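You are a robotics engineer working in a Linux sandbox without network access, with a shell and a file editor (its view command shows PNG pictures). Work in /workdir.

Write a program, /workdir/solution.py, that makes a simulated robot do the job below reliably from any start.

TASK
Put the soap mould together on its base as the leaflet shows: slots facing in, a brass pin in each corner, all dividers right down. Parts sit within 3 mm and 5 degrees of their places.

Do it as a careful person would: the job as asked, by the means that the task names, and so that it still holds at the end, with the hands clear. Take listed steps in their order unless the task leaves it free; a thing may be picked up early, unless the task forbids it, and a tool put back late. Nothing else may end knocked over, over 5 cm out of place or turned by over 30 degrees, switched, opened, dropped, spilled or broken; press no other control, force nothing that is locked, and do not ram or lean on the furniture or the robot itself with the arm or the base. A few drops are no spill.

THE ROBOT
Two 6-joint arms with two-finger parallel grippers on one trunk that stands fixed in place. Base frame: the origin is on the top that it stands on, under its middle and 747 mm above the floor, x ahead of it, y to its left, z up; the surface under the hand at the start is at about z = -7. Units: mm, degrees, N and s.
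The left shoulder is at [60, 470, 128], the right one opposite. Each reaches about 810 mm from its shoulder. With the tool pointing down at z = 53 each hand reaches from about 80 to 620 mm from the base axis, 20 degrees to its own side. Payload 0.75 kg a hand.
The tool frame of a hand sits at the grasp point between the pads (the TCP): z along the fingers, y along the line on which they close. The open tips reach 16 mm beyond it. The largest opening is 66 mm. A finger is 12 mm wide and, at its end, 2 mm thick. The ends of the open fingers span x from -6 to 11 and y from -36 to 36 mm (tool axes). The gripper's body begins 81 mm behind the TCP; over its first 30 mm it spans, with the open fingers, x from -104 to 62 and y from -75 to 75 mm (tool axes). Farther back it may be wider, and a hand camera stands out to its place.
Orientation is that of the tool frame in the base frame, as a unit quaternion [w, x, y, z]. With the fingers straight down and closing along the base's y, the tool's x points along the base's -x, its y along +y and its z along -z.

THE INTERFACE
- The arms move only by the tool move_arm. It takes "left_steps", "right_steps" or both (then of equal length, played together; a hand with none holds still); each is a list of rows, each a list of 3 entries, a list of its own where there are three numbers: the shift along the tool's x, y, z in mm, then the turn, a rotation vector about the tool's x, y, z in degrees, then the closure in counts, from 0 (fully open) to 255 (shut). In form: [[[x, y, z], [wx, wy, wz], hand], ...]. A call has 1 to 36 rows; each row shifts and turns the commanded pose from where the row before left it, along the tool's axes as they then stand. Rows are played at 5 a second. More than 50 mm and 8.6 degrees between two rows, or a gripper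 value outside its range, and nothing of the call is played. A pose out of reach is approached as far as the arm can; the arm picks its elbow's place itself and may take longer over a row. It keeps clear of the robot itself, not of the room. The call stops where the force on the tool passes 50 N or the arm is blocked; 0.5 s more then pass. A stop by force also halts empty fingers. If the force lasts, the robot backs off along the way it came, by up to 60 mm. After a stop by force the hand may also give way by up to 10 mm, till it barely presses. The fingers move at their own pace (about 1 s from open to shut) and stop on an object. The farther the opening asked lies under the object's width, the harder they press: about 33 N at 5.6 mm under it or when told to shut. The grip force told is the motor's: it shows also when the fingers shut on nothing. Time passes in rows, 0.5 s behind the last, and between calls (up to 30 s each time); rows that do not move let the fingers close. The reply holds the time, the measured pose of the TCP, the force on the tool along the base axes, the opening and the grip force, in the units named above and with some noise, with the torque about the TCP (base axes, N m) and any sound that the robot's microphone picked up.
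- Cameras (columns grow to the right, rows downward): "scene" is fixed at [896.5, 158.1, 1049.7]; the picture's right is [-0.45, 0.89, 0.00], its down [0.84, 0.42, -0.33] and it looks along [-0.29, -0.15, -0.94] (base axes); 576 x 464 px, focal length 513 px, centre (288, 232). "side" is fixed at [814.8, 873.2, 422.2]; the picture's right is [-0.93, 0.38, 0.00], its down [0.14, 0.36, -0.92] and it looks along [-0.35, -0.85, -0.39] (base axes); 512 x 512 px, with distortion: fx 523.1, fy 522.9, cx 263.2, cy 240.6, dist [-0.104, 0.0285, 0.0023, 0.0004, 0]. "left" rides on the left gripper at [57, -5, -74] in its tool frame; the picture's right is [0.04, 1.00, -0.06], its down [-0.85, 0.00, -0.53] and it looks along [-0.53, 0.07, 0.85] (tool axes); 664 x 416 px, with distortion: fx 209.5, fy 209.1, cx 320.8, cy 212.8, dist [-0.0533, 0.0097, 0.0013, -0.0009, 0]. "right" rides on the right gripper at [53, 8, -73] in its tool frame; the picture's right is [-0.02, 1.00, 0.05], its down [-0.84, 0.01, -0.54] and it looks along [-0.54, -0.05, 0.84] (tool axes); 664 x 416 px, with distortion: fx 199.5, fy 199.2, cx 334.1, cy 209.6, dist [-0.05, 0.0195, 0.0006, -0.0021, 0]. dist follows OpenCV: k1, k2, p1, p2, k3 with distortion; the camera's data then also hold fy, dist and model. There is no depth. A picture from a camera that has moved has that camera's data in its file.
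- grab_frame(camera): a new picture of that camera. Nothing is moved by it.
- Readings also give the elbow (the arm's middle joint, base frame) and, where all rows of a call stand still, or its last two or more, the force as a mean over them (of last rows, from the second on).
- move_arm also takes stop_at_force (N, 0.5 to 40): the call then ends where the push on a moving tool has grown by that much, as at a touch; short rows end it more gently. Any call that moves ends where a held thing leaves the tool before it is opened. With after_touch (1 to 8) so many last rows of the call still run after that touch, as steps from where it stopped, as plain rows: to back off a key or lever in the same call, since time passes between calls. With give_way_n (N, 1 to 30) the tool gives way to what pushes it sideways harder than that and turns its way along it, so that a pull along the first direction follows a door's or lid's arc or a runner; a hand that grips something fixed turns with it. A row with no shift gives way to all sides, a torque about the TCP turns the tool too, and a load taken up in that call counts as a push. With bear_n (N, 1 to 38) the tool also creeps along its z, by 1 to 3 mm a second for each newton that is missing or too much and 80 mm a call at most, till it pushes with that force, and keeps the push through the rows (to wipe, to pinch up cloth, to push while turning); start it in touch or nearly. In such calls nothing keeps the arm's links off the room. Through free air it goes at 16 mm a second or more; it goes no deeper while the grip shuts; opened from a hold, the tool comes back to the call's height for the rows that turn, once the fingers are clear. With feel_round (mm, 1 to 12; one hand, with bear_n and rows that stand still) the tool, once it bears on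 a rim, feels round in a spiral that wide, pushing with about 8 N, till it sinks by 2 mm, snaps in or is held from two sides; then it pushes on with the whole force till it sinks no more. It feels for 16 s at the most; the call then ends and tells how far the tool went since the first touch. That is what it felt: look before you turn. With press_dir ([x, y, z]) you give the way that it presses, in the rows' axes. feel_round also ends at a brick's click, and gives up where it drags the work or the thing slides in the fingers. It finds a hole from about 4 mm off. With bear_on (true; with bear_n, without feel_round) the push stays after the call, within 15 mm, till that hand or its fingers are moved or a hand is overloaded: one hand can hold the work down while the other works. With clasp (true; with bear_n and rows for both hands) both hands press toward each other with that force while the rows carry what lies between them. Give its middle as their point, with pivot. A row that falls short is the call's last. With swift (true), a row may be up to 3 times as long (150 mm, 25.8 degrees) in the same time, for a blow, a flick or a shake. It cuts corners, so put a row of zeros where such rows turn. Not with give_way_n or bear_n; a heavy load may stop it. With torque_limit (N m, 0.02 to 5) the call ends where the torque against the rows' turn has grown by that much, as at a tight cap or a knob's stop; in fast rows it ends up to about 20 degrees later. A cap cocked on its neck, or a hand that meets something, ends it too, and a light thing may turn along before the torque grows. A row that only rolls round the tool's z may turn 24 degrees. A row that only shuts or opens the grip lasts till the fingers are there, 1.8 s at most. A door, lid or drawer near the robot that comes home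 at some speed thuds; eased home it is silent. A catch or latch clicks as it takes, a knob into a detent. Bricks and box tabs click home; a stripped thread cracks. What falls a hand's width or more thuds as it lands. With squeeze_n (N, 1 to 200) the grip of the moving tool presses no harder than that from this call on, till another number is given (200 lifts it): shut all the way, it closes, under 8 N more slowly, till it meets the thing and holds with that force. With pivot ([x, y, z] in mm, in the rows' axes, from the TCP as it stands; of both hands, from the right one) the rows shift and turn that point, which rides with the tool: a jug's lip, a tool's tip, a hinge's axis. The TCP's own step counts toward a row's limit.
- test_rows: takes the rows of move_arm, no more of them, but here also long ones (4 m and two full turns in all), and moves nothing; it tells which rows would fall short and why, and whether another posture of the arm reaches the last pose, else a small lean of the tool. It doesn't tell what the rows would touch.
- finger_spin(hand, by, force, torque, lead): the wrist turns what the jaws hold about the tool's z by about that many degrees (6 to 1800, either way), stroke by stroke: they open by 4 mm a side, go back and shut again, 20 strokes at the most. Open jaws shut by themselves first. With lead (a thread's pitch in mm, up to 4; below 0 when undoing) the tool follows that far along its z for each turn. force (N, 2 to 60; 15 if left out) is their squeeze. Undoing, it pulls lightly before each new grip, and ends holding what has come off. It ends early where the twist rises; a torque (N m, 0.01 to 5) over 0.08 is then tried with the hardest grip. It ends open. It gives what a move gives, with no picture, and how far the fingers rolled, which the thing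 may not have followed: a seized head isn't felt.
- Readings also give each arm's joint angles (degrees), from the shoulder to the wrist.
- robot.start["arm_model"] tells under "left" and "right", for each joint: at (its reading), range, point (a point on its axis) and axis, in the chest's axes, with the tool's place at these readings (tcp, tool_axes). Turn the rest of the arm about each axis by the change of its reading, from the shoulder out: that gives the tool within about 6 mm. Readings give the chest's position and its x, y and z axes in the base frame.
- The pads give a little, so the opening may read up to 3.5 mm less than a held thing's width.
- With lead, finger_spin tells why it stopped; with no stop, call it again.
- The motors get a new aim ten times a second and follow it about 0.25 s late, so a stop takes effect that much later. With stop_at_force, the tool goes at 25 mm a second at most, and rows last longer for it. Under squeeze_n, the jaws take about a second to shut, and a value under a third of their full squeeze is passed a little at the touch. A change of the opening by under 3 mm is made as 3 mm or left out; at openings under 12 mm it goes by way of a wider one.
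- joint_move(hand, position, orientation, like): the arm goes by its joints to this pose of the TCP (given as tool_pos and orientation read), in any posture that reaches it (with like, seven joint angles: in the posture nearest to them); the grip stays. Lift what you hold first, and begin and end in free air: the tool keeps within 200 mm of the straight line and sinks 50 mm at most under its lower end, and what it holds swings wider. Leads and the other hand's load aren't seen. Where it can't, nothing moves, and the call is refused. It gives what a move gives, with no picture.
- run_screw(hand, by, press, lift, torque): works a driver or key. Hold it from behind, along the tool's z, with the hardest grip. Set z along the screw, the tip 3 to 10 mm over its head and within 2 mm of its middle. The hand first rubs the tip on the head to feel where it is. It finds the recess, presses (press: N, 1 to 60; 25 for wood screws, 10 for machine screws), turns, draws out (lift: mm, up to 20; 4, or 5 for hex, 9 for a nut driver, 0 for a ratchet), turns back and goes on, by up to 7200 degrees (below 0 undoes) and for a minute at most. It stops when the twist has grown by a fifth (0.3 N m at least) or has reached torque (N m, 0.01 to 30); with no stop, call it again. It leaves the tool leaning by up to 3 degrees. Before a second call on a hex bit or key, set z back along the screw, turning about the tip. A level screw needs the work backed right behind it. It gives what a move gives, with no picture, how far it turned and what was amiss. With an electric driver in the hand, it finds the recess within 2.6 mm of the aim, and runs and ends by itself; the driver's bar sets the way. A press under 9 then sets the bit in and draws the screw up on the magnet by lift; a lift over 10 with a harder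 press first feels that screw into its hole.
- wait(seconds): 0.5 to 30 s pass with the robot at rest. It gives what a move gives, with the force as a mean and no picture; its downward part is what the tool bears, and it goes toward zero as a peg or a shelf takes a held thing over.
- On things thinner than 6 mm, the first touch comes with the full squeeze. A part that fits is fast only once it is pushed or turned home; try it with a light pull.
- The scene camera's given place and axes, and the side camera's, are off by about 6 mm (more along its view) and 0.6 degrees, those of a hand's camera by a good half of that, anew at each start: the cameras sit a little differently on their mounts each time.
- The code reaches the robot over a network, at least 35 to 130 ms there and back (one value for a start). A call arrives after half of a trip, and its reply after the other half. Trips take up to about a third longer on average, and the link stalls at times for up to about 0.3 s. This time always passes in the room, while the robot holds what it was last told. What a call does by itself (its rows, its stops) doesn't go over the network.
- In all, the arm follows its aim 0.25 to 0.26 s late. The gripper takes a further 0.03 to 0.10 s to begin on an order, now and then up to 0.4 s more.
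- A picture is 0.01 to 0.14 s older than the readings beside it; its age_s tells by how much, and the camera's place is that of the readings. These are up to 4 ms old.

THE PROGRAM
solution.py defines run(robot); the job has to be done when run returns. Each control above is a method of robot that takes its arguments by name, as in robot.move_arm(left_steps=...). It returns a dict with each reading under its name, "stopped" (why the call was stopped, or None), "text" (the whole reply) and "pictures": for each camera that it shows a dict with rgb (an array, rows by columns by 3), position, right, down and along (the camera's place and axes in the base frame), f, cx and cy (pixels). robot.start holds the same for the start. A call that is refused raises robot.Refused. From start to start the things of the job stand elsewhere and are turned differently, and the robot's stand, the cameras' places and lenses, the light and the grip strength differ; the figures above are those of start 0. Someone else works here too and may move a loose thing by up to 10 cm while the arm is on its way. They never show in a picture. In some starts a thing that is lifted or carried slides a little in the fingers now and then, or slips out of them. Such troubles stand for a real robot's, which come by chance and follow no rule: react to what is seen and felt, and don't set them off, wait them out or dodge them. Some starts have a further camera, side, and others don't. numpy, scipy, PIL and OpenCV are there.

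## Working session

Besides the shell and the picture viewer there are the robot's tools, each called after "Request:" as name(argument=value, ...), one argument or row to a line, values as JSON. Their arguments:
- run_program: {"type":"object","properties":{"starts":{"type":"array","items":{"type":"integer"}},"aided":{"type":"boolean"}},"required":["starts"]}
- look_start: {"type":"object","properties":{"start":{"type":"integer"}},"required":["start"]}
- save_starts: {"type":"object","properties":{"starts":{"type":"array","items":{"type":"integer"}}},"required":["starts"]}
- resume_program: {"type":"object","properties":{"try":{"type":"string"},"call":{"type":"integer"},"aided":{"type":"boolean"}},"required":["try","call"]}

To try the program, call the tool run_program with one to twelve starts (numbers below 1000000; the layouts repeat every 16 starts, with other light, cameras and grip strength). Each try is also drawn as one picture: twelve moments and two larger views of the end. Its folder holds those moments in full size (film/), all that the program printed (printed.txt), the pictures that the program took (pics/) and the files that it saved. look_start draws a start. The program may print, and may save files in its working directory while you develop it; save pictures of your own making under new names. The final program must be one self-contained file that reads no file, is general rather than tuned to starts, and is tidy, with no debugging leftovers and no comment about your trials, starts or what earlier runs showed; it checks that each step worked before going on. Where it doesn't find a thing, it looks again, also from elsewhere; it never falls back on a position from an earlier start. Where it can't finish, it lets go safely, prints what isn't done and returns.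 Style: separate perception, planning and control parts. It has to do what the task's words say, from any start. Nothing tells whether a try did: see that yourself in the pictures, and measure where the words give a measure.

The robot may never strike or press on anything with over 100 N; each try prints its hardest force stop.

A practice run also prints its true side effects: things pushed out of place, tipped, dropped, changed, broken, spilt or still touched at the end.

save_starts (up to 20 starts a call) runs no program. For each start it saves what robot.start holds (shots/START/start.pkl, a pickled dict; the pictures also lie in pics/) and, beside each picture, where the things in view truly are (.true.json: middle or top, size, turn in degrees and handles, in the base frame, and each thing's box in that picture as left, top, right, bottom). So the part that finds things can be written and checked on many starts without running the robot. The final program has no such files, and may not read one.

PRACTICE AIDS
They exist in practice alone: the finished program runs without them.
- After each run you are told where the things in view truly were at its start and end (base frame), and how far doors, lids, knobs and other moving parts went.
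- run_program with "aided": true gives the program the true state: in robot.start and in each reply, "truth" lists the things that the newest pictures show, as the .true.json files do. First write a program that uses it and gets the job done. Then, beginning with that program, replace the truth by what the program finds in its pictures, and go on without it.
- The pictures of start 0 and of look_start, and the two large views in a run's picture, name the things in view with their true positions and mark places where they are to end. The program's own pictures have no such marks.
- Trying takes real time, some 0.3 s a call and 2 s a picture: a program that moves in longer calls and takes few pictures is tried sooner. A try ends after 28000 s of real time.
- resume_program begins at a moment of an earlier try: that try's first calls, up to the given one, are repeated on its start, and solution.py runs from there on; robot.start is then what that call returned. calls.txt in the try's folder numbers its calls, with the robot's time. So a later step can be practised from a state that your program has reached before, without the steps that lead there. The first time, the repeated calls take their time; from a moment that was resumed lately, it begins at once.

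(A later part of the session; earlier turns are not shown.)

```bash
cd /workdir && cat src/g_planning2.py src/h_control.py
```

```text
# ======================================================================================================
# Planning: which hand takes which part how, and where it changes hands
# ======================================================================================================

HANDOVER_COST = 1.6
BACK_OFF = 60.0
SLACK = dict.fromkeys(SLABS, 14.0) | {PIN: 8.0}


def pinch(x, z, lean, flip, shallow=0.0):
    """The tool's pose in a part's frame, with the pads on its two faces at x and z."""
    return shift(x, 0, z) @ turn('y', lean) @ turn('z', flip) @ POINTING_DOWN @ move(-PAD - shallow * UP)


def symmetries(kind):
    return turn('z', np.arange(0, 360, 10) if kind == PIN else [0, 180] if kind in DIVIDERS else [0])


def opening_for(width, slack):
    return np.minimum(width + slack, FULL_OPENING)


def backed_off(grasps, distance=BACK_OFF):
    """Grasp poses drawn back from the part, along the fingers and somewhat more across the part."""
    return move(-distance * unit(grasps[..., :3, 2] * (0.5, 1, 1))) @ grasps


@dataclass
class Grasps:
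    """Ways to hold a part: tool poses in its frame, widths, costs, and extra costs for seating it so."""

    poses: np.ndarray
    widths: np.ndarray
    costs: np.ndarray
    seating: np.ndarray

    def __getitem__(self, index):
        return Grasps(self.poses[index], self.widths[index], self.costs[index], self.seating[index])

    def clash(self, other):
        """For each pair of grasps, the cost of two hands having them at once."""
        mine, theirs = (apply(g.poses, HAND_BALLS[:, :3]).astype(np.float32) for g in (self, other))
        room = np.array([gap((hand, HAND_BALLS[:, 3]), (theirs, HAND_BALLS[:, 3])) for hand in mine])
        return np.where(room < 14, np.inf, np.clip(1 - room / 40, 0, 1))


def grasp_families(kind, scale):
    """Groups of grasps: poses, the width, the cost and the cost of seating."""
    def sweep(low, high, step=10):
        leans = np.arange(low, high + 1, step)
        return combinations(np.unique(np.r_[leans, -leans]), (0, 180))

    if kind == PIN:
        lean, flip = sweep(0, 120)
        blind = (lean * np.where(flip, -1, 1) > 10) & (np.abs(lean) < 55)
        for shallow in (0, 3):
            yield (pinch(0, HEAD_MIDDLE * scale, lean, flip, shallow), 2 * HEAD_RADIUS * scale, 0.2 * shallow,
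                   (lean / 70) ** 2 + 0.4 * blind)
            for z in (14, 28, 42):
                yield pinch(0, z * scale, *sweep(60, 165, 15), shallow + 0.5), 5.6 * scale, 0.2 + 0.1 * shallow, np.inf
        return
    _, half, top = np.multiply(SLABS[kind], scale)
    spots = {LONG_WALL: [(0, 31, 0), (45, 31, 0.6)], SHORT_WALL: [(13, 31, 0), (42, 31, 0.5)],
             LONG_DIVIDER: [(0, 29, 0), (45, 29, 0.4), (88, 29, 1.3)],
             CROSS_DIVIDER: [(0, 48, 0), (38, 31, 0.6)]}[kind]
    lean, flip = sweep(0, 60)
    for x, z, cost in sorted({(k * x * scale, z * scale, cost) for x, z, cost in spots for k in (1, -1)}):
        yield pinch(x, z, lean, flip), 2 * half, cost, (lean / 70) ** 2
        for roll in (90, -90):
            edgewise = pinch(x, 0, *sweep(0, 30, 30), shallow=max(0, 7 - half))
            yield shift(z=top / 2) @ turn('x', roll) @ edgewise, top, 1 + cost, np.inf


def all_grasps(kind, world):
    """The grasps in which the hand touches the part with its pads alone."""
    rows = [(poses, *(np.broadcast_to(value, len(poses)) for value in rest))
            for poses, *rest in grasp_families(kind, world.scale)]
    grasps = Grasps(*(np.concatenate(column) for column in zip(*rows)))
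    room = np.array([[world.shapes[kind].distance(apply(pose, points)).min() for points in hand_points(round(w + 5))]
                     for pose, w in zip(grasps.poses, grasps.widths)])
    return grasps[(room > (1, 8)).all(1)]


def approach_costs(arm, tools, widths, slack, terrain, lift):
    """The cost of coming straight down to each of these tool poses, with the fingers so much wider."""
    costs = reach(arm, tools, lift) + np.where(tools[..., 2, 2] < -0.25, 0, np.inf)
    for width in np.unique(widths):
        chosen = np.isfinite(costs) & (widths == width)
        costs[chosen] += terrain.crowding(tools[chosen], width, opening_for(width, slack))
    return costs


class Transfers:
    """The ways in which one kind of part can get from where it lies into its seats."""

    def __init__(self, kind, world, arms):
        self.kind, self.world, self.arms = kind, world, arms
        self.grasps, self.turns = all_grasps(kind, world), symmetries(kind)
        self.lift = ENTRY[kind] * world.scale + 14
        x, z, yaw, pitch, roll = combinations((390, 450), (170, 220), np.arange(0, 360, 20),
                                              (-70, -35, 0, 35, 70), (-90, -45, 0, 45, 90))
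        self.meetings = (shift(x, 0, world.table + z) @ turn('z', yaw) @ turn('y', pitch) @ turn('x', roll)
                         @ move(-world.shapes[kind].centre))
        self.meeting_costs = z / 1000 + (kind != PIN) * ((pitch / 100) ** 2 + (roll / 150) ** 2)
        self.skyline = Terrain(world.table + 95, world.of_kind(LEAFLET))
        self.offers = [self.offer_costs(arm, self.grasps) for arm in arms]
        chances = np.exp(-10 * self.offers[0]).T @ np.exp(-10 * self.offers[1])
        with np.errstate(divide='ignore'):
            passing = HANDOVER_COST + self.grasps.clash(self.grasps) - np.minimum(np.log(chances) / 10, 0)
        self.passing = [passing, passing.T]

    def offer_costs(self, arm, grasps):
        """For each meeting place and grasp, the cost of a hand being there and backing off."""
        tools = self.meetings[:, None] @ grasps.poses
        near, far = (arm.linkage.joints(t) for t in (tools, self.meetings[:, None] @ backed_off(grasps.poses)))
        costs = strain(near) + strain(far) + np.where(np.abs(near - far).max(-1) < 30, 0, np.inf)
        easy = np.isfinite(costs)
        centres, radii = balls(arm, near[easy])
        costs[easy] += np.where(self.skyline.headroom(centres - np.outer(radii, UP), 45) > 10, 0, np.inf)
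        return costs + self.meeting_costs[:, None] / 2

    def pick_costs(self, arm, part, terrain):
        """For each of the part's symmetries and each grasp, the cost of picking it up."""
        tools = part.pose @ self.turns[:, None] @ self.grasps.poses
        slant = angle_between(tools[..., :3, 2], -UP)
        askew = np.abs(90 - angle_between(tools[..., :3, 1], UP))
        costs = approach_costs(arm, tools, self.grasps.widths, SLACK[self.kind], terrain, 35)
        return costs + self.grasps.costs + (slant / 80) ** 2 + (askew / 35) ** 2

    def seat_costs(self, arm, grasps, seats, terrain):
        """For each seat, symmetry and grasp, the cost of putting the part in."""
        tools = np.array([seat.pose for seat in seats])[:, None, None] @ self.turns[:, None] @ grasps.poses
        able = np.isfinite(grasps.seating)
        costs = np.full(tools.shape[:3], np.inf)
        costs[..., able] = approach_costs(arm, tools[:, :, able], grasps.widths[able], 8, terrain, self.lift)
        return 1.5 * costs + grasps.seating

    def to_go(self, final):
        """For each hand and grasp, the least cost up to the end, by way of up to three handovers."""
        costs = final
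        for _ in range(3):
            costs = [np.minimum(final[k], (self.passing[k] + self.grasps.costs + costs[1 - k]).min(1)) for k in (0, 1)]
        return costs

    def to_hold(self, part, terrain):
        """For each hand and grasp, the least cost of coming to hold a part so."""
        picked = costs = [self.pick_costs(arm, part, terrain).min(0) for arm in self.arms]
        for _ in range(2):
            costs = [np.minimum(picked[k], (self.passing[k] + costs[1 - k]).min(1) + self.grasps.costs) for k in (0, 1)]
        return costs

    def remaining(self, seats):
        terrain = surroundings(self.world, *[arm.load for arm in self.arms], *[seat.occupant for seat in seats])
        return self.to_go([self.seat_costs(arm, self.grasps, seats, terrain).min((0, 1)) for arm in self.arms]), terrain

    def best_pick(self, parts, seats, ignored=()):
        """The cheapest way to pick up one of these parts for one of these seats, or for putting it down again."""
        onward = self.remaining(seats)[0] if seats else [self.grasps.seating] * 2
        options = []
        for part in parts:
            terrain = surroundings(self.world, part, *ignored)
            for arm, rest in zip(self.arms, onward):
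                costs = self.pick_costs(arm, part, terrain) + rest
                for failed in part.failed_picks:
                    tools = part.pose @ self.turns[:, None] @ self.grasps.poses
                    costs += 1.5 * np.exp(-length((tools - failed)[..., :3, :] / (0.5, 0.5, 0.5, 10)).sum(-1) / 2)
                k, g = np.unravel_index(costs.argmin(), costs.shape)
                options.append(Pick(costs[k, g], arm, part, self.turns[k], self.grasps[g]))
        return min(options, key=lambda option: option.cost)

    def next_move(self, arm, seats):
        """What to do with the part in a hand: seat it, or pass it to the other hand."""
        other = 1 - self.arms.index(arm)
        held = replace(arm.grasp, poses=inverse(arm.load.local))[None]
        onward, terrain = self.remaining(seats)
        direct = self.seat_costs(arm, held, seats, terrain)[..., 0]
        passing = (self.offer_costs(arm, held) + self.offers[other] + held.clash(self.grasps)
                   + HANDOVER_COST + self.grasps.costs + onward[other])
        for index in np.argsort(passing, axis=None)[:60]:
            m, g = np.unravel_index(index, passing.shape)
            if passing[m, g] >= direct.min():
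                break
            taker, grasp = self.arms[other], self.grasps[g]
            giving = arm.linkage.joints(self.meetings[m] @ held.poses[0])
            taking = taker.linkage.joints(self.meetings[m] @ grasp.poses)
            waiting = self.meetings[m] @ backed_off(grasp.poses)
            if (gap(balls(arm, giving), balls(taker, taking)) > 13
                    and route(taker, waiting, terrain, loaded_balls(arm, giving))[1] > 15):
                return Handover(arm, taker, self.meetings[m], grasp)
        s, k = np.unravel_index(direct.argmin(), direct.shape)
        return Seating(arm, seats[s], self.turns[k]) if np.isfinite(direct[s, k]) else None


Pick = namedtuple('Pick', 'cost arm part turn grasp')
Handover = namedtuple('Handover', 'giver taker meeting grasp')
Seating = namedtuple('Seating', 'arm seat turn')


def free_spot(arm, world, shoulders):
    """A clear place on the table, between the things and the robot, for standing the held part on."""
    part, terrain = arm.load, surroundings(world, arm.load)
    x, y, yaw = combinations(np.arange(150, 700, 15), np.arange(-650, 650, 15), np.arange(0, 360, 30))
    poses = shift(x, y, world.table) @ turn('z', yaw)
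    feet = apply(poses, np.linspace(part.shape.low, part.shape.high, 9) * (1, 0, 0) + UP)
    known = np.vstack([apply(body.pose, body.shape.corners) for body in world.stands] + shoulders)
    planes = ConvexHull(known[:, :2]).equations
    outside = (feet[..., :2] @ planes[:, :2].T + planes[:, 2]).max((1, 2))
    from_robot = np.min([length(feet - foot * (1, 1, 0)).min(1) for foot in shoulders + [np.zeros(3)]], 0)
    clear = (outside < 45) & (from_robot > 170) & (terrain.headroom(feet, 25) > 0)
    poses, feet, outside = poses[clear], feet[clear], outside[clear]
    widths = np.full(len(poses), arm.grasp.widths)
    costs = approach_costs(arm, poses @ inverse(part.local), widths, 14, terrain, 50)
    costs += outside.clip(0) / 100 + sum(0.4 * (terrain.headroom(feet, margin) < 0) for margin in (40, 55))
    for pin in world.loose(PIN):
        costs += np.clip(2 - length(feet - pin.centre).min(1) / 60, 0, 2)
    return poses[costs.argmin()] if np.isfinite(costs).any() else None


# ======================================================================================================
# Planning: drawing the base into reach
# ======================================================================================================


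class BaseMover:
    """Finds the pose, close to the base's own, in which the seats are easiest to reach, and drags toward it."""

    MOST_SHIFT, MOST_TURN, GYRATION = 40.0, 22.0, 120.0

    def __init__(self, world, arms, transfers):
        self.world, self.arms, self.home = world, arms, world.base.pose
        self.terrain = surroundings(world, world.base)
        edges = world.base.shape.edge_points[0]
        self.footprint = edges[edges[:, 2] < -25][::3]
        self.options, built = [], [world.base]
        for transfer in transfers:
            seats = world.free_seats(transfer.kind)
            self.options += [self.seat_options(transfer, seat, holding, Terrain(world.table, built))
                             for holding in [self.holding_costs(transfer)] for seat in seats]
            built += [Node(seat.kind, seat.pose, world.shapes[seat.kind]) for seat in seats]
        self.target = self.best_pose()

    def holding_costs(self, transfer):
        parts = self.world.of_kind(transfer.kind)
        costs = [transfer.to_hold(part, surroundings(self.world, *parts)) for part in parts]
        return np.min(costs + [np.full((2, len(transfer.grasps.poses)), 6)], 0)

    @staticmethod
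    def seat_options(transfer, seat, holding, terrain):
        """The tool poses, in the base's frame, that fill a seat, their costs for each arm, and the lift."""
        able = np.isfinite(transfer.grasps.seating)
        grasps, turns = transfer.grasps[able], transfer.turns[::3 if seat.kind == PIN else 1]
        tools = seat.local @ turns[:, None] @ grasps.poses
        crowding = terrain.crowding(seat.world.base.pose @ tools, grasps.widths[0], grasps.widths[0] + 8)
        costs = 1.5 * crowding + grasps.seating + holding[:, None, able]
        return tools[np.isfinite(crowding)], costs[:, np.isfinite(crowding)], transfer.lift

    def costs(self, poses):
        """For each pose of the base, the cost of filling all seats."""
        total = np.zeros(len(poses))
        for tools, costs, lift in self.options:
            each = [(1.5 * reach(arm, poses[:, None] @ tools, lift) + cost).min(1, initial=25)
                    for arm, cost in zip(self.arms, costs)]
            total += np.minimum(*each)
        return total

    def distance(self, poses, pose):
        turned = np.radians(wrap(heading(poses) - heading(pose)))
        return np.hypot(length((poses - pose)[..., :2, 3]), self.GYRATION * turned)

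    def excess(self, poses):
        """How much of the allowed shift or turn is used up."""
        return np.maximum(length((poses - self.home)[..., :2, 3]) / self.MOST_SHIFT,
                          np.abs(wrap(heading(poses) - heading(self.home))) / self.MOST_TURN)

    def clear(self, poses, margin):
        return self.terrain.headroom(apply(poses, self.footprint), margin) > 0

    def best_pose(self):
        steps = np.linspace(-0.97, 0.97, 9)
        x, y, yaw = combinations(steps * self.MOST_SHIFT, steps * self.MOST_SHIFT, steps * self.MOST_TURN)
        poses = shift(x, y) @ self.home @ turn('z', yaw)
        poses = poses[(self.excess(poses) <= 1) & (x <= 10) & (self.clear(poses, 8) | (self.excess(poses) < 0.01))]
        nearness = np.exp(-(self.distance(poses[:, None], poses) / 11) ** 2)
        return poses[(nearness @ self.costs(poses) / nearness.sum(1) + self.distance(poses, self.home) / 60).argmin()]

    def good_enough(self):
        now, best = self.costs(np.array([self.world.base.pose, self.target]))
        return self.excess(self.world.base.pose) < 1.13 and now < best + 2.5

    def drags(self, grasps, pulls):
        """The poses that the base runs through when a point of it is pulled along a straight line."""
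        poses = [np.broadcast_to(self.world.base.pose, grasps.shape)]
        for _ in range(5):
            lever = np.cross(UP, (poses[-1] @ grasps - poses[-1])[:, :3, 3])
            swing = np.sum(lever * pulls / 5, 1) / (self.GYRATION ** 2 + length(lever) ** 2)
            poses.append(move(pulls / 5 - lever * swing[:, None]) @ poses[-1] @ turn('z', np.degrees(swing)))
        return np.stack(poses[1:], 1)

    def next_drag(self):
        """The arm, its grasp on the rim and the base's poses for the drag that comes closest to the target."""
        base, scale = self.world.base.pose, self.world.scale
        side, along, lean, flip = combinations(range(4), np.linspace(-1, 1, 9), (-35, -20, 0, 20, 35), (0, 180))
        grasps = (turn('z', 90 * side) @ shift(0, np.where(side % 2, 135.5, 88.5) * scale)
                  @ pinch(along * np.where(side % 2, 66, 115) * scale, 7 + np.abs(lean) / 25, lean, flip))
        best, least = None, self.distance(base, self.target) - 2
        for arm in self.arms:
            costs = 8 * approach_costs(arm, base @ grasps, np.full(len(grasps), 11), 11, self.terrain, 30)
            g, x, y = combinations(np.flatnonzero(np.isfinite(costs)), *[np.arange(-15, 16, 7.5)] * 2)
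            paths = self.drags(grasps[g], (self.target @ grasps[g] - base @ grasps[g])[:, :3, 3] * (1, 1, 0)
                               + np.c_[x, y, 0 * x])
            ends = paths[:, -1]
            costs = (costs[g] + np.abs(lean[g]) / 12 + 8 * reach(arm, ends @ grasps[g], 30)
                     + self.distance(ends, self.target) + 60 * np.maximum(self.excess(ends) - 1, 0)
                     + 3 * np.sum(~self.clear(paths, 2), 1))
            if costs.min(initial=np.inf) < least:
                least, best = costs.min(), (arm, grasps[g[costs.argmin()]], paths[costs.argmin()])
        return best

# ======================================================================================================
# Control
# ======================================================================================================


class Trouble(Exception):
    """A step did not go as planned."""


class Arm:
    """One arm, steered joint by joint so that the joints' sag and friction can be made up for."""

    FRICTION = np.array([0.15, 0.51, 0.18, 0.14, 0.17, 0.2])
    STIFFNESS = np.array([2.0, 2.6, 4.5, 1.0, 2.4, 1.0]) * 1000

    def __init__(self, robot, side):
        self.robot, self.side = robot, side
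        self.outward = 1 if side == 'left' else -1
        self.linkage = Linkage(np.add(robot.start['chest position'], (60, 470 * self.outward, 0.2)))
        self.root = Node('correction by sight', np.eye(4))
        self.tool = Node('hand', np.eye(4), parent=self.root)
        self.offsets, self.opening = np.zeros(6), FULL_OPENING
        self.load = self.grasp = None
        self.read(robot.start)
        self.given_mount = self.mount = inverse(self.tool.pose) @ camera_pose(robot.start['pictures'][side])
        self.drift, self.way = np.zeros(6), np.zeros(6)
        self.command = self.aim(self.reading, 0)
        self.long_moves = 0

    @property
    def joints(self):
        return self.reading + self.offsets

    def aim(self, reading, way):
        """The command under which the joints, turning this way, come to rest at a reading."""
        frames = self.linkage.frames(reading)
        upper, fore, hand = np.diff([frames[k][:3, 3] @ frames[0][:3, 0] for k in (0, 2, 3, 5)]) / 1000
        lever = np.cross(frames[5][:3, 3] - frames[3][:3, 3], -UP) / 1000
        sag = np.array([0, 3.8 * upper + 2.8 * fore + 0.3 * hand, 1.5 * fore + 0.9 * hand,
                        1.8 * lever @ frames[3][:3, 2], 0.65 * lever @ frames[4][:3, 1], 0])
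        return reading + self.drift - sag + way * (self.FRICTION + 0.4 * np.abs(sag))

    def read(self, reply):
        rotation = Rotation.from_quat(np.roll(reply[f'{self.side}_orientation'], -1)).as_matrix()
        pose = frame(rotation, reply[f'{self.side}_tool_pos'])
        told = np.delete(reply[f'{self.side}_joint angles'], 2) * np.where([1, 0, 0, 1, 0, 1], -self.outward, 1)
        rough = self.linkage.tool(told)
        miss = np.r_[pose[:3, 3] - rough[:3, 3], to_twist(pose @ inverse(rough))[3:]]
        system = np.vstack([self.linkage.jacobian(told), 1.5 * np.eye(6)])
        self.reading = told + np.linalg.lstsq(system, np.r_[miss, np.zeros(6)], rcond=None)[0]
        self.width = reply[f'{self.side}_width']
        self.tool.local, self.tool.shape = self.linkage.tool(self.joints), hand_shape(round(self.width))

    def calibrate(self, offsets, mount):
        self.offsets, self.mount = offsets, mount
        self.tool.local = self.linkage.tool(self.joints)

    def posture(self, poses):
        return self.linkage.joints(inverse(self.root.pose) @ poses)

    def play(self, commands, **options):
        """Sends joint commands as rows of tool steps."""
        closure = round(255 * (1 - self.opening / FULL_OPENING))
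        rows = []
        for start, end in itertools.pairwise([self.command, *commands]):
            for count in itertools.count(2):
                poses = self.linkage.tool(np.linspace(start, end, count))
                steps = to_twist(inverse(poses[:-1]) @ poses[1:])
                if length(steps[:, :3]).max() < 49 and length(steps[:, 3:]).max() < 8.4:
                    break
            rows += [[step[:3], step[3:], closure] for step in steps.tolist()]
        self.command = commands[-1]
        for first in range(0, len(rows), 36):
            try:
                reply = self.robot.move_arm(**{f'{self.side}_steps': rows[first:first + 36]}, **options)
                self.read(reply)
                stopped = reply['stopped']
            except self.robot.Refused as refusal:
                stopped = refusal
            if stopped:
                self.command, self.long_moves = self.aim(self.reading, 0), 0
                raise Trouble(f'the {self.side} arm stopped: {stopped}')

    def follow(self, path, learning=0.35):
        """Runs along joint angles, one set a row, and learns from where the joints end up."""
        commands, driven, reached = [self.command], np.zeros(6, bool), self.reading
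        for target in np.asarray(path) - self.offsets:
            going = np.abs(target - reached) > 0.02
            way = np.where(going, np.sign(target - reached), self.way)
            if len(commands) == 1 and (way != self.way).any():
                commands.append(np.where(way != self.way, self.aim(reached, 0.7 * way), self.command))
            self.way, driven, reached = way, driven | going, np.where(going, target, reached)
            commands.append(np.where(going, self.aim(target, way), commands[-1]))
        self.play(commands[1:])
        self.drift = self.drift + learning * driven * (self.command - self.aim(self.reading, self.way))

    def travel(self, corners):
        """A long move through joint postures. The drift of the command is reckoned out afterwards."""
        path, self.root.pose = [], np.eye(4)
        for start, end in itertools.pairwise([self.joints, *corners]):
            step = to_twist(inverse(self.linkage.tool(start)) @ self.linkage.tool(end))
            rows = max(length(step[:3]) / 32, length(step[3:]) / 6.5, np.abs(end - start).max() / 7.5)
            path += list(np.linspace(start, end, int(rows + 1.95))[1:])
        if path:
            before = path[-2] if len(path) > 1 else self.joints
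            self.follow(path[:-1] + [before + share * (path[-1] - before) for share in (0.6, 0.9, 1)], 0)
        if len(path) > 3:
            self.drift = np.zeros(6)
            surprise = self.command - self.aim(self.reading, self.way)
            self.long_moves = 1 if np.abs(surprise[[0, 1, 2, 4]]).max() > 0.9 else self.long_moves + 1
            self.command = self.command - surprise / min(self.long_moves, 8)
            self.drift = 0.4 * (self.command - self.aim(self.reading, self.way))

    def slide(self, pose, pace=10.0, free=True):
        """A straight move of so many mm a row, ending gently."""
        step = to_twist(inverse(self.tool.pose) @ pose)
        rows = int(max(length(step[:3]), 3 * length(step[3:])) / pace) + 1
        shares = np.r_[np.arange(1, rows), rows - 0.25, rows] / rows
        path = self.posture(between(self.tool.pose, pose, shares))
        if np.abs(np.diff([self.joints, *path], axis=0)).max() > 25 or path[:, 2].min() < JOINT_RANGE[2, 0] - 12:
            raise Trouble(f'the {self.side} arm cannot go straight there')
        self.follow(path, 0.35 * free)

    def rise(self, height):
        """Goes straight up, as far as the arm's reach allows."""
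        poses = shift(z=np.arange(height, 0, -5)) @ self.tool.pose
        path = self.posture(poses)
        fine = (np.abs(path - self.joints).max(1) < 50) & (path[:, 2] > JOINT_RANGE[2, 0] - 6)
        if fine.any():
            self.slide(poses[fine][0], 8, False)

    def haul(self, poses):
        """Pulls something heavy along a path, making up for the lag that it causes."""
        drift, path = self.drift, self.posture(poses)
        self.follow(np.vstack([np.linspace(a, b, 4)[1:] for a, b in itertools.pairwise([self.joints, *path])]), 0.7)
        if 3 < self.miss(poses[-1]) < 30:
            self.follow(path[[-1, -1]], 0)
        self.drift = drift
        self.relax()

    def miss(self, pose):
        step = to_twist(inverse(self.tool.pose) @ pose)
        return max(length(step[:3]), 2 * length(step[3:]))

    def settle(self, pose, tolerance=0.9):
        """Goes to a pose in free air and corrects until it is there."""
        for _ in range(4):
            if self.miss(pose) < tolerance:
                break
            self.slide(pose)

    def press(self, forces):
        """Bears on what the tool touches with one force after the other, a row each. The last one stays."""
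        torques = np.degrees(np.asarray(forces, float) @ self.linkage.jacobian(self.joints)[:3])
        self.play([self.aim(self.reading, np.clip(8 * twist, -1, 1)) + twist for twist in torques / self.STIFFNESS])

    def relax(self):
        self.way = np.zeros(6)
        self.play([self.aim(self.reading, 0)])

    def grip(self, opening, squeeze=200):
        rows = 2 + int(abs(opening - self.width) / 13)
        self.opening = opening
        self.play([self.command] * rows, squeeze_n=squeeze)

    def holds(self, width):
        return max(width - 3.5, 0.3 * width) < self.width < width + 3

    def take(self, part, grasp):
        """Shuts the fingers on a part, which centres it between the pads."""
        self.grip(0)
        if not self.holds(grasp.widths):
            self.grip(opening_for(max(grasp.widths, self.width), 8))
            raise Trouble(f'the {part.kind} is not between the fingers')
        part.ride_on(self.tool)
        part.local = from_twist(to_twist(part.local @ grasp.poses) * (1, 0, 1, 0, 1, 0)) @ inverse(grasp.poses)
        self.load, self.grasp = part, grasp

    def check_load(self):
        if not self.holds(self.grasp.widths):
            raise Trouble(f'the {self.load.kind} has slipped out')

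    def let_go(self, slack=8):
        if self.load is not None and self.load.parent is self.tool:
            self.load.ride_on(None)
        self.load = self.grasp = None
        self.grip(opening_for(self.width + 1, slack))
```

```bash
cd /workdir && cat src/i_skills.py src/j_job.py dev/z_trace.py dev/snap.py
```

```text
# Half the length of what has to fit between two guides, and how far outward a part is aimed at first.
FIT_LENGTH = {SHORT_WALL: 65.6, LONG_DIVIDER: 116.5, CROSS_DIVIDER: 69.4}
OUTWARD = {LONG_WALL: 1.6, SHORT_WALL: 1.6}
ROCKING = np.array([(0, 0), (0, -1), (1, 0), (0, 1), (-1, 0), (0, -1), (0, 1), (0, 0)])


def entry_path(kind, height, end):
    """A part's poses over its seat while it enters. A close fit goes in with one end first."""
    y = -OUTWARD.get(kind, 0)
    if kind not in FIT_LENGTH:
        return [shift(0, y, height + 4), shift(0, y, max(height - 12, 1.5))]
    tilt = turn('y', end * np.degrees(3.7 / FIT_LENGTH[kind]))
    return [shift(-2.2 * end, y, height + 7) @ tilt, shift(-2.2 * end, y, height) @ tilt,
            shift(2.0 * end, y, height) @ tilt, shift(2.0 * end, y, height - 5), shift(0, y, height - 12)]


class Hands:
    """What the two arms can do together."""

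    def __init__(self, world, arms, eyes):
        self.world, self.arms, self.eyes = world, arms, eyes

    def other(self, arm):
        return self.arms[1 - self.arms.index(arm)]

    def terrain(self):
        return surroundings(self.world, *[arm.load for arm in self.arms])

    def route(self, arm, goal, terrain=None):
        other = self.other(arm)
        return route(arm, goal, terrain or self.terrain(), loaded_balls(other, other.joints))

    def go(self, arm, goal, terrain=None):
        arm.travel(self.route(arm, goal, terrain)[0])
        if arm.load is not None:
            arm.check_load()

    def park(self, arm, terrain=None):
        goal = arm.linkage.tool(raised(arm, arm.linkage.joints(parked(arm)), self.world.table + 110))
        if arm.miss(goal) > 40:
            self.go(arm, goal, terrain)

    def neighbours(self, part):
        near = [body for body in self.world.of_kind(*SLABS) if length(body.centre - part.centre) < 150]
        return [body for body in self.world.stands + near if body is not part]

    def pick(self, arm, part, grasp):
        def look(spread, arrived=False):
            spread *= 0.15 if part.kind == PIN and angle_between(part.pose[:3, 2], UP) < 8 else 1
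            freedom = on_table(part, spread, spread * (2 if part.kind == PIN else 0.7), spread / 2)
            if self.eyes.watch([arm], self.neighbours(part), freedom, arrived=arrived)[0] < 0.35:
                raise Trouble(f'the {part.kind} is not where it was')

        def over(height):
            tool = part.pose @ grasp.poses
            return move(height * unit(UP - tool[2, 1] * tool[:3, 1])) @ tool

        self.park(self.other(arm))
        arm.opening = opening_for(grasp.widths, 30)
        self.go(arm, shift(z=35) @ over(0))
        look(2.5, True)
        part.failed_picks.append(over(0))
        arm.opening = opening_for(grasp.widths, SLACK[part.kind])
        arm.settle(over(18 if part.kind == PIN else 26))
        look(1)
        arm.settle(over(15 if part.kind == PIN else 24))
        tips = apply(over(0), fingertip_shape(round(arm.opening)).corners)
        grounded = surroundings(self.world, part).headroom(tips, 0) < 2
        arm.slide(over(-1.2 * grounded), 6, False)
        if arm.miss(over(0)) > 1.5 and not grounded:
            arm.slide(over(0), 6, False)
        if arm.miss(over(0)) > 6:
            raise Trouble(f'something is in the way of the {part.kind}')
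        arm.take(part, grasp)
        arm.rise(60)
        arm.check_load()
        part.failed_picks.pop()
        self.eyes.watch([arm], [part], in_grip(arm))

    def hand_over(self, giver, taker, meeting, grasp):
        part = giver.load

        def look(arrived=False):
            if self.eyes.watch([giver, taker], [part], in_grip(giver, 1.5), arrived=arrived)[0] < 0.25:
                raise Trouble(f'the {part.kind} is not seen in the hand')

        self.park(taker)
        self.go(giver, meeting @ inverse(part.local))
        taker.opening = opening_for(grasp.widths, 22)
        self.go(taker, part.pose @ backed_off(grasp.poses))
        look(True)
        taker.settle(part.pose @ backed_off(grasp.poses, 28), 1.5)
        look()
        taker.settle(part.pose @ grasp.poses, 1.2)
        giver.check_load()
        held = inverse(part.local)
        taker.take(part, grasp)
        giver.let_go(18)
        giver.slide(giver.tool.pose @ inverse(held) @ backed_off(held), 12)
        self.park(giver)
        self.eyes.watch([taker], [part], in_grip(taker))

    def post_watcher(self, worker, seat):
        """Brings the free hand to where it sees the work; gives the hands that can look."""
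        watcher, terrain = self.other(worker), self.terrain()
        watcher.opening = FULL_OPENING
        for tool in lookouts(watcher, worker, seat, terrain)[:12]:
            corners, room = self.route(watcher, tool, terrain)
            if room > 20:
                watcher.travel(corners)
                return [worker, watcher]
        return [worker]

    def watch_mould(self, arms, seat, subject, arrived=False):
        mould = [body for body in self.world.mould if body is not subject.node]
        others = [Freedom(body, GUIDE_SPREAD) for body in mould if body.kind == GUIDE[seat.kind]]
        seen, anchored = self.eyes.watch(arms, mould, subject, others + [on_table(mould[0], 0.6, 0.2)], arrived)
        if anchored < 0.4 or seen < 0.25:
            raise Trouble(f'the {subject.node.kind} or the mould is not where it should be')

    def insert(self, arm, seat):
        """Lines a held part up over its seat, lets it enter, takes it right down and lets go."""
        part, height, bias = arm.load, ENTRY[seat.kind] * self.world.scale, np.zeros(3)

        def tool(offset):
            return seat.mating_pose() @ move(bias) @ offset @ inverse(part.local)

        def look(subject, arrived=False):
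            arm.check_load()
            self.watch_mould(onlookers, seat, subject, arrived)
            return seat.misfit(part).above

        self.park(self.other(arm))
        self.go(arm, tool(shift(z=height + 14)))
        onlookers = self.post_watcher(arm, seat)
        look(in_grip(arm, 1.5), True)
        for end in (1, -1, 1, -1):
            hover, *path = entry_path(seat.kind, height, end)
            for _ in range(3):
                arm.settle(tool(hover))
                look(in_grip(arm))
                if arm.miss(tool(hover)) < 1.3:
                    break
            for offset in path:
                arm.slide(tool(offset), 2.5, False)
            if look(in_grip(arm, 1.5)) < path[-1][2, 3] + 7 and self.lower(arm, seat, tool, look):
                break
            strayed = (inverse(seat.mating_pose() @ path[-1]) @ part.pose)[:3, 3] * (1, 1, 0)
            bias = np.clip(bias - 0.7 * strayed, -1.5, 1.5)
            arm.rise(height + 12 - seat.relative(part)[2, 3])
            look(in_grip(arm, 1.5))
        else:
            raise Trouble(f'the {part.kind} does not go in')
        arm.let_go()
        part.ride_on(self.world.base)
        arm.rise(40)
        self.watch_mould(onlookers, seat, in_seat(part))
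        self.park(self.other(arm))

    @staticmethod
    def lower(arm, seat, tool, look):
        """Takes an entered part right down, rocking it gently where it sticks; tells whether it went."""
        part, y = arm.load, -OUTWARD.get(seat.kind, 0)
        if seat.relative(part)[2, 3] > 8:
            arm.slide(tool(shift(0, y, 3)), 4, False)
        arm.slide(tool(shift(0, 0.3 * y, -2)), 2, False)
        above = look(in_seat(part))
        for force, tolerance in ((3, 1.0), (6, 1.5), (12, 2.0)):
            if above > tolerance:
                forces = np.c_[ROCKING * (1.5 + force / 4), [-force] * (len(ROCKING) - 1) + [-3]]
                arm.press(np.repeat(forces, 2, 0) @ seat.pose[:3, :3].T)
                above = look(in_seat(part))
        return above < 2.5

    def put_down(self, arm, pose):
        part = arm.load
        self.go(arm, shift(z=30) @ pose @ inverse(part.local))
        self.eyes.watch([arm], self.world.stands, in_grip(arm), arrived=True)
        arm.settle(shift(z=6) @ pose @ inverse(part.local))
        arm.slide(shift(z=-2) @ pose @ inverse(part.local), 2, False)
        arm.relax()
        arm.let_go(14)
        part.pose = shift(z=pose[2, 3] - part.pose[2, 3]) @ part.pose
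        arm.rise(45)
        if self.eyes.watch([arm], self.world.stands, on_table(part, 1.5, 1, 0.5))[0] < 0.35:
            raise Trouble(f'the {part.kind} did not stay where it was put')

    def drag_base(self, arm, grasp, poses):
        base = self.world.base
        steps = inverse(base.pose) @ poses

        def look(shift_spread, turn_spread):
            if self.eyes.watch([arm], self.world.stands, on_table(base, shift_spread, turn_spread))[0] < 0.35:
                raise Trouble('the base is not where it should be')

        self.park(self.other(arm))
        arm.opening = 22 * self.world.scale
        self.go(arm, shift(z=30) @ base.pose @ grasp)
        look(3, 1)
        arm.settle(shift(z=11) @ base.pose @ grasp)
        arm.slide(shift(z=-2) @ base.pose @ grasp, 4, False)
        arm.grip(0)
        if arm.holds(10 * self.world.scale):
            held = inverse(base.pose) @ arm.tool.pose
            arm.haul(base.pose @ steps @ held)
            base.pose = base.pose @ steps[-1]
            base.pose = move((arm.tool.pose - base.pose @ held)[:3, 3] * (1, 1, 0)) @ base.pose
        arm.let_go(10)
        arm.rise(70)
        look(7, 4)

# ======================================================================================================
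# The job
# ======================================================================================================


class Job:
    def __init__(self, robot):
        self.world = World()
        self.arms = [Arm(robot, side) for side in ('left', 'right')]
        self.eyes = Eyes(robot, self.world, self.arms)
        self.hands = Hands(self.world, self.arms, self.eyes)
        self.transfers = {}
        self.focus = np.zeros(3)

    def nearest_arm(self, point):
        return min(self.arms, key=lambda arm: (arm.load is not None, length(arm.linkage.shoulder - point)))

    def unknown_terrain(self):
        """The obstacles while a part may stand anywhere."""
        return Terrain(self.world.table + 75, self.world.bodies)

    def survey(self):
        world = self.world
        for arm in self.arms:
            arm.travel([arm.linkage.joints(parked(arm))])
        scene = self.eyes.scene()
        world.resize(rough_scale([scene], world.table))
        for kind in (LEAFLET, BASE, WALL_BOARD, PIN_BOARD):
            if not find(kind, 1, [scene], world):
                raise Trouble(f'the {kind} is not seen')
        views, terrain = [], self.unknown_terrain()
        for arm in self.arms:
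            board = min(world.of_kind(WALL_BOARD, PIN_BOARD), key=lambda b: length(b.centre - arm.linkage.shoulder))
            for target, count in ((board, 4), (world.base, 5)):
                for tool in calibration_poses(arm, target.centre, terrain, count):
                    arm.opening = (FULL_OPENING, FULL_OPENING, 20)[len(views) % 3]
                    self.hands.go(arm, tool, terrain)
                    views.append(self.eyes.of(arm))
            self.hands.park(arm, terrain)
        if not Calibration(world, self.arms, [scene], views).run():
            raise Trouble('the pictures do not agree with one another')
        self.eyes.find_missing([scene] + views)
        self.transfers = {kind: Transfers(kind, world, self.arms) for kind in SEATS}

    def look_around(self, target, count=3):
        arm, terrain, views = self.nearest_arm(target), self.unknown_terrain(), []
        arm.opening = FULL_OPENING
        for tool in search_poses(arm, target, terrain, count):
            self.hands.go(arm, tool, terrain)
            views.append(self.eyes.of(arm))
            self.eyes.register(views[-1])
        self.hands.park(arm, terrain)
        return views

    def take_stock(self, first):
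        """Looks at a place, and then at others for as long as a part is missing."""
        world = self.world
        for arm in sorted(self.arms, key=lambda arm: -length(arm.tool.pose[:3, 3] - first)):
            self.hands.park(arm, self.unknown_terrain())
        pins = apply(world.of_kind(PIN_BOARD)[0].pose, (70, 0, 0))
        views = [self.eyes.scene()]
        for target in (first, pins, *(body.pose[:3, 3] for body in world.stands)):
            views += self.look_around(np.r_[target[:2], world.table + 20])
            self.eyes.review(views)
            if not any(map(world.missing, SEATS)):
                break

    def draw_base(self):
        mover = BaseMover(self.world, self.arms, self.transfers.values())
        for _ in range(5):
            drag = None if mover.good_enough() else mover.next_drag()
            if drag is None:
                break
            self.hands.drag_base(*drag)

    def pick(self, plan):
        if not np.isfinite(plan.cost):
            raise Trouble(f'no {plan.part.kind} can be reached')
        self.focus = plan.part.centre
        plan.part.pose = plan.part.pose @ plan.turn
        self.hands.pick(plan.arm, plan.part, plan.grasp)

    def put_away(self, arm):
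        spot = free_spot(arm, self.world, [each.linkage.shoulder for each in self.arms])
        if spot is None:
            raise Trouble(f'there is no room for the {arm.load.kind}')
        self.hands.put_down(arm, spot)

    def fetch(self, kind):
        """Picks up a part of a kind, or clears the way to one."""
        world, transfers = self.world, self.transfers[kind]
        parts, seats = world.loose(kind), world.free_seats(kind)
        if not parts:
            raise Trouble(f'no {kind} is seen')
        plan = transfers.best_pick(parts, seats)
        if plan.cost > 3 and kind == PIN and world.loose(*SLABS):
            unhindered = transfers.best_pick(parts, seats, world.loose(*SLABS))
            if unhindered.cost + 2 < plan.cost:
                obstacle = min(world.loose(*SLABS), key=lambda slab: slab.shape.distance(
                    apply(inverse(slab.pose), [unhindered.part.centre]))[0])
                plan = self.transfers[obstacle.kind].best_pick([obstacle], [])
        self.pick(plan)

    def deliver(self, arm):
        """Takes the part in a hand one step further: into a seat, or to the other hand."""
        part = arm.load
        step = self.transfers[part.kind].next_move(arm, self.world.free_seats(part.kind))
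        if isinstance(step, Seating):
            part.pose = part.pose @ inverse(step.turn)
            self.hands.insert(arm, step.seat)
        elif isinstance(step, Handover):
            self.hands.hand_over(*step)
        else:
            self.put_away(arm)
            raise Trouble(f'the {part.kind} cannot be brought to its place')

    def recover(self):
        for arm in self.arms:
            if arm.load is not None:
                self.focus = arm.load.centre
                if not arm.holds(arm.grasp.widths):
                    self.world.bodies.remove(arm.load)
                    arm.let_go()
            arm.rise(40)
        self.take_stock(self.focus)

    def advance(self):
        """Does the next thing that the mould needs; tells whether there was one."""
        kind = next(filter(self.world.free_seats, SEATS), None)
        holder = next((arm for arm in self.arms if arm.load), None)
        if holder and holder.load.kind == kind:
            self.deliver(holder)
        elif holder:
            self.put_away(holder)
        elif kind:
            self.fetch(kind)
        return bool(holder or kind)

    def assemble(self):
        self.survey()
        if any(map(self.world.missing, SEATS)):
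            self.take_stock(apply(self.world.of_kind(PIN_BOARD)[0].pose, (70, 0, 0)))
        self.draw_base()
        for attempt in range(4):
            try:
                if attempt:
                    self.recover()
                while self.advance():
                    pass
                break
            except Trouble as trouble:
                print(trouble)
        for arm in self.arms:
            self.hands.park(arm)


def run(robot):
    try:
        Job(robot).assemble()
    except Trouble as trouble:
        print('Not done:', trouble)

import sys as _sys; _sys.path.insert(0,'/workdir/dev')
exec(open('/workdir/dev/trace_body.py').read())
# load snapshots offline: from snap import *; job,arms,anchors,subject,a,k,calls=restore(path)
import sys,pickle,glob,json,os; sys.path.insert(0,'/workdir/dev')
import lib; from lib import *
np.set_printoptions(precision=1,suppress=True,linewidth=250,floatmode='fixed')
sys._classes=vars(lib)
class U(pickle.Unpickler):
    def persistent_load(s,i): return None
def restore(name):
    o=U(open(name,'rb')).load(); job=o[0] if isinstance(o,tuple) else o; job.world.resize(job.world.scale)
    for a in job.arms: a.tool.shape=hand_shape(round(a.width))
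    return o
```

```bash
cd /workdir && cat dev/trace_body.py build.py ed.py; ls runs | tail -20; ls runs/016_start20 | head -30; ls runs/016_start20 | wc -l
```

```text
# dev tracing: wraps the program's classes; writes log.txt, overlays oNNN.jpg and snapshots sNNN.pkl
import pickle,time,traceback,functools
np.set_printoptions(precision=1,suppress=True,linewidth=250,floatmode='fixed')
_S=dict(n=0,calls=0,clock=0,truth=None,job=None,seat=None,depth=0,outl=None); _LOG=open('log.txt','w')
def _f(v): return '['+' '.join(f'{x:.1f}' for x in np.ravel(v))+']'
def _log(*a): print(f"{_S['calls']:4d} {_S['clock']:5.0f}"+' '*_S['depth'],*[_f(x) if isinstance(x,(np.ndarray,tuple)) else f'{x:.2f}' if isinstance(x,(float,np.floating)) else x for x in a],file=_LOG,flush=True)
def _draw(o,sc=2):
    v=o.view; im=cv2.resize(v.rgb[...,::-1].astype(np.uint8),None,fx=sc,fy=sc,interpolation=cv2.INTER_CUBIC)
    if len(o):
        sp=o.support(); px,_=o.update()
        for p,s in zip(px,sp): cv2.circle(im,tuple(((p+.5)*sc*16-8).astype(int).tolist()),16,(0,255,0) if s>.5 else (255,0,255),-1,cv2.LINE_AA,4)
    return im
class _Robot:
    def __init__(s,r): s.r=r; s.start=r.start; s.Refused=r.Refused
    def __getattr__(s,name):
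        if name.startswith('__'): raise AttributeError(name)
        def call(**k):
            r=getattr(s.r,name)(**k); _S['calls']+=1; _S['clock']=r.get('clock',_S['clock'])
            if r.get('truth'): _S['truth']=r['truth']
            if name=='grab_frame': _S.setdefault('pics',[]).append(r['pictures'][k['camera']])
            else:
                odd=[l for l in r['text'].split('\n') if any(w in l.lower() for w in('sound','heard','thud','click','stop','short'))]
                if odd: _log('!!',' | '.join(odd)[:300])
            return r
        return call
class _P(pickle.Pickler):
    def persistent_id(s,o):
        if isinstance(o,_Robot): return 'robot'
        if isinstance(o,Transfers): return 'transfers'
        if isinstance(o,Shape): return 'shape'
    def reducer_override(s,o):
        if isinstance(o,type) and globals().get(o.__name__) is o and o.__name__ in('Node','Body','Arm','World','Seat','Eyes','Hands','Job','Linkage','Grasps','Freedom'): return eval,(f"__import__('sys')._classes['{o.__name__}']",)
        return NotImplemented
class _U(pickle.Unpickler):
    def persistent_load(s,i): return _S.get('robot') if i=='robot' else None
def _save(name,obj):
    try: _P(open(name,'wb')).dump(obj)
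    except Exception as e: _log('save failed',repr(e))
def _restore(name):
    import sys; sys._classes=globals(); o=_U(open(name,'rb')).load(); job=o[0] if isinstance(o,tuple) else o; job.world.resize(job.world.scale)
    for a in job.arms: a.tool.shape=hand_shape(round(a.width))
    return o
def _short(x):
    if isinstance(x,Arm): return x.side
    if isinstance(x,Seat): _S['seat']=x; return f'seat({x.kind} {x.place[0]:.0f},{x.place[1]:.0f})'
    if isinstance(x,Node): return f'{x.kind}@{_f(x.centre)}'
    if isinstance(x,Grasps): return f'g(pad{_f(apply(x.poses,PAD))} z{_f(x.poses[:3,2])} x{_f(x.poses[:3,0])} w{x.widths:.1f})'
    if isinstance(x,np.ndarray) and x.shape[-2:]==(4,4): x=x.reshape(-1,4,4)[-1]; return f'{_f(x[:3,3])}/{heading(x):.0f}/{angle_between(x[:3,2],UP):.0f}'
    if isinstance(x,np.ndarray): return _f(x)
    if isinstance(x,tuple) and hasattr(x,'cost'): return f'cost {x.cost:.1f}'
    return str(x)[:30] if isinstance(x,(str,int,float)) else ''
def _wrap(cls,name,after=None,before=None):
    if not hasattr(cls,name): return
    f=getattr(cls,name)
    def g(self,*a,**k):
        if before: before(self,*a)
        _log(name.upper(),*map(_short,a)); _S['depth']+=1
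        try: r=f(self,*a,**k)
        except Trouble as e:
            if not hasattr(e,'told'): e.told=1; _log('TROUBLE',e)
            raise
        finally: _S['depth']-=1
        if after: after(self,r,*a)
        return r
    setattr(cls,name,g)
_w0,_o0=Eyes.watch,Eyes.outlines
def _outl(self,*a): _S['outl']=r=_o0(self,*a); return r
def _watch(self,arms,anchors,subject,*a,**k):
    _S['n']+=1; n=_S['n']; _S['pics']=[]; l0=subject.node.local; _save(f's{n:03d}.pkl',(_S['job'],arms,anchors,subject,a,k,_S['calls'])); r=_w0(self,arms,anchors,subject,*a,**k)
    cv2.imwrite(f'o{n:03d}.jpg',np.hstack([_draw(o) for o in _S['outl']])); b=subject.node; s=_S['seat']
    rel=('rel',to_twist(s.relative(b))) if s is not None and s.kind==b.kind and length(s.relative(b)[:2,3])<15 else ()
    _log(f'o{n:03d}',f'ev {r[0]:.2f} {r[1]:.2f} d',to_twist(inverse(subject.offset)@inverse(l0)@b.local@subject.offset),'r',*[round(length((x.tool.pose-x.tool.local)[:3,3])) for x in arms],*rel); return r
Eyes.watch,Eyes.outlines=_watch,_outl
def _state(job,*a): _log('  known:',' '.join(f"{b.kind[0]}{b.kind.split()[-1][0]}({b.centre[0]:.0f},{b.centre[1]:.0f},{b.centre[2]:.0f};{angle_between(b.pose[:3,2],UP):.0f})" for b in job.world.bodies))
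def _sheet(self,r,views):
    _S['n']+=1; ims=[cv2.resize(_draw(Outline(v,self.world.bodies),1),(664,416)) for v in views[:1]+views[1:][-5:]]; ims+=[ims[0]*0]*(6-len(ims))
    cv2.imwrite(f"o{_S['n']:03d}.jpg",np.vstack([np.hstack(ims[:3]),np.hstack(ims[3:])])); _log(f"o{_S['n']:03d} missing",[k for k in SEATS if self.world.missing(k)])
def _chk(job,*a): _save(f"job{_S['calls']}.pkl",job)
for _n in('pick','hand_over','insert','put_down','drag_base','push_down','nudge'): _wrap(Hands,_n)
_wrap(Hands,'post_watcher',lambda s,r,w,seat:_log('  dist',[round(length((x.tool.pose@x.mount)[:3,3]-seat.pose[:3,3])) for x in r],'q',w.joints))
_wrap(Job,'survey',_state); _wrap(Job,'take_stock',_state,_chk); _wrap(Job,'fetch',None,_chk); _wrap(Job,'deliver',None,_chk); _wrap(Job,'pick'); _wrap(Job,'draw_base',lambda j,r:_log('  base',_short(j.world.base.pose)),_chk); _wrap(Eyes,'find_missing',_sheet)
_wrap(BaseMover,'best_pose',lambda m,r:_log('  home',_short(m.home),'target',_short(r),m.costs(np.array([m.home,r]))))
_wrap(Arm,'take',lambda a,r,p,g:_log('  width',a.width,'inhand',to_twist(p.local@g.poses)))
_p0=Arm.press
def _press(self,f,*a,**k): z=self.tool.pose[:3,3]; _p0(self,f,*a,**k); _log('press',np.min(np.array(f)[:,2]),'moved',self.tool.pose[:3,3]-z)
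Arm.press=_press
_i0=Job.__init__
def _init(self,robot):
    _i0(self,robot); _S['job']=self
    if robot.start.get('clock',0)>0:
        name=open('/workdir/dev/resume.txt').read().strip(); self.__dict__.update(_restore(name).__dict__); self.transfers={k:Transfers(k,self.world,self.arms) for k in SEATS}
        _S['calls']=int(name.split('job')[-1][:-4]); Job.survey=lambda s:None
        if len(self.world.mould)>1: Job.draw_base=lambda s:None
Job.__init__=_init
_run0=run
def run(robot):
    t=time.process_time(); _S['robot']=_Robot(robot)
    try: _run0(_S['robot'])
    except Exception: _log(traceback.format_exc()); print('CRASH',traceback.format_exc()[-300:])
    w=_S['job'].world
    if w.of_kind(BASE): _log('END cpu',round(time.process_time()-t),' '.join(s.kind[0]+s.kind.split()[-1][0]+(_f(s.misfit(s.occupant)) if s.occupant else '-') for s in w.seats))
import glob,sys
# build.py [extra files]: concatenates src/*.py (+ dev add-ons) into solution.py; lib.py always holds the plain program
plain='\n'.join(open(f).read() for f in sorted(glob.glob('/workdir/src/*.py')))
open('/workdir/dev/lib.py','w').write(plain)
open('/workdir/solution.py','w').write('\n'.join([plain]+[open(f).read() for f in sys.argv[1:]]))
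def sub(p,*pairs):
    s=open(p).read()
    for a,b in zip(pairs[::2],pairs[1::2]):
        assert s.count(a)==1,(p,a,s.count(a)); s=s.replace(a,b)
    open(p,'w').write(s)
def span(p,a,b,new):
    """replace from the start of a up to (not including) b; b=None: to the end"""
    s=open(p).read(); assert s.count(a)==1,(p,a,s.count(a)); i=s.index(a); j=len(s) if b is None else s.index(b,i+1)
    open(p,'w').write(s[:i]+new+s[j:])
014_start23
014_start24
014_start25
014_start26
014_start28
014_start30
015_start16
015_start18
015_start20
015_start23
016_start16
016_start17
016_start18
016_start19
016_start20
016_start21
016_start23
016_start25
016_start26
016_start27
calls.txt
film
film.png
job131.pkl
job142.pkl
job167.pkl
job180.pkl
job198.pkl
job235.pkl
job240.pkl
job250.pkl
job255.pkl
job265.pkl
job269.pkl
job279.pkl
job290.pkl
job42.pkl
job54.pkl
job63.pkl
job87.pkl
job96.pkl
log.txt
o001.jpg
o002.jpg
o003.jpg
o004.jpg
o005.jpg
o006.jpg
o007.jpg
o008.jpg
159
```

```bash
cd /workdir && grep -n -i "trouble\|insert\|pick\|hand_over" runs/016_start20/log.txt | cut -c1-200 | head -70
```

```text
13:  54   164  PICK cost 0.0
14:  54   164   PICK right long wall@[445.0 -490.6 27.4] g(pad[0.0 0.0 32.2] z[0.0 0.0 -1.0] x[-1.0 0.0 -0.0] w16.6)
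21:  63   178  INSERT right seat(long wall 0,-74)
31:  87   212  PICK cost 1.0
32:  87   212   PICK right long wall@[455.2 -442.0 27.5] g(pad[-46.7 0.0 32.2] z[0.5 0.0 -0.9] x[-0.9 0.0 -0.5] w16.6)
39:  96   226  INSERT right seat(long wall 0,74)
52: 131   273  PICK cost 0.0
53: 131   273   PICK right short wall@[485.7 -295.7 27.5] g(pad[-13.5 0.0 32.2] z[0.0 0.0 -1.0] x[-1.0 0.0 -0.0] w16.6)
60: 142   290  INSERT right seat(short wall 121,0)
69: 167   325  PICK cost 2.7
70: 167   325   PICK right short wall@[484.8 -345.7 27.3] g(pad[-43.6 0.0 32.2] z[0.8 0.0 -0.6] x[0.6 -0.0 0.8] w16.6)
77: 180   346  HAND_OVER right left [390.0 0.0 137.2]/80/0 g(pad[13.5 0.0 32.2] z[-0.5 0.0 -0.9] x[-0.9 0.0 0.5] w16.6)
84: 198   387  INSERT left seat(short wall -121,0)
95: 235   439  PICK cost 0.0
96: 235   439   PICK left pin@[588.0 280.0 41.1] g(pad[0.0 0.0 66.6] z[0.0 0.0 -1.0] x[-1.0 0.0 -0.0] w18.9)
98: 238   453    TROUBLE the pin is not where it was
104: 250   484  PICK cost 0.0
105: 250   484   PICK left pin@[587.1 280.3 42.9] g(pad[0.0 0.0 66.6] z[0.0 0.0 -1.0] x[-1.0 0.0 -0.0] w18.9)
107: 253   498    TROUBLE the pin is not where it was
113: 265   534  PICK cost 0.0
114: 265   534   PICK left pin@[587.2 279.3 43.2] g(pad[0.0 0.0 66.6] z[-0.0 0.0 -1.0] x[1.0 -0.0 -0.0] w18.9)
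116: 267   542    TROUBLE the pin is not where it was
122: 279   573  PICK cost 0.0
123: 279   573   PICK left pin@[586.9 280.1 43.4] g(pad[0.0 0.0 66.6] z[0.2 0.0 -1.0] x[1.0 -0.0 0.2] w18.9)
130: 290   594  INSERT left seat(pin -121,-74)
149: 344   646   TROUBLE the pin does not go in
```

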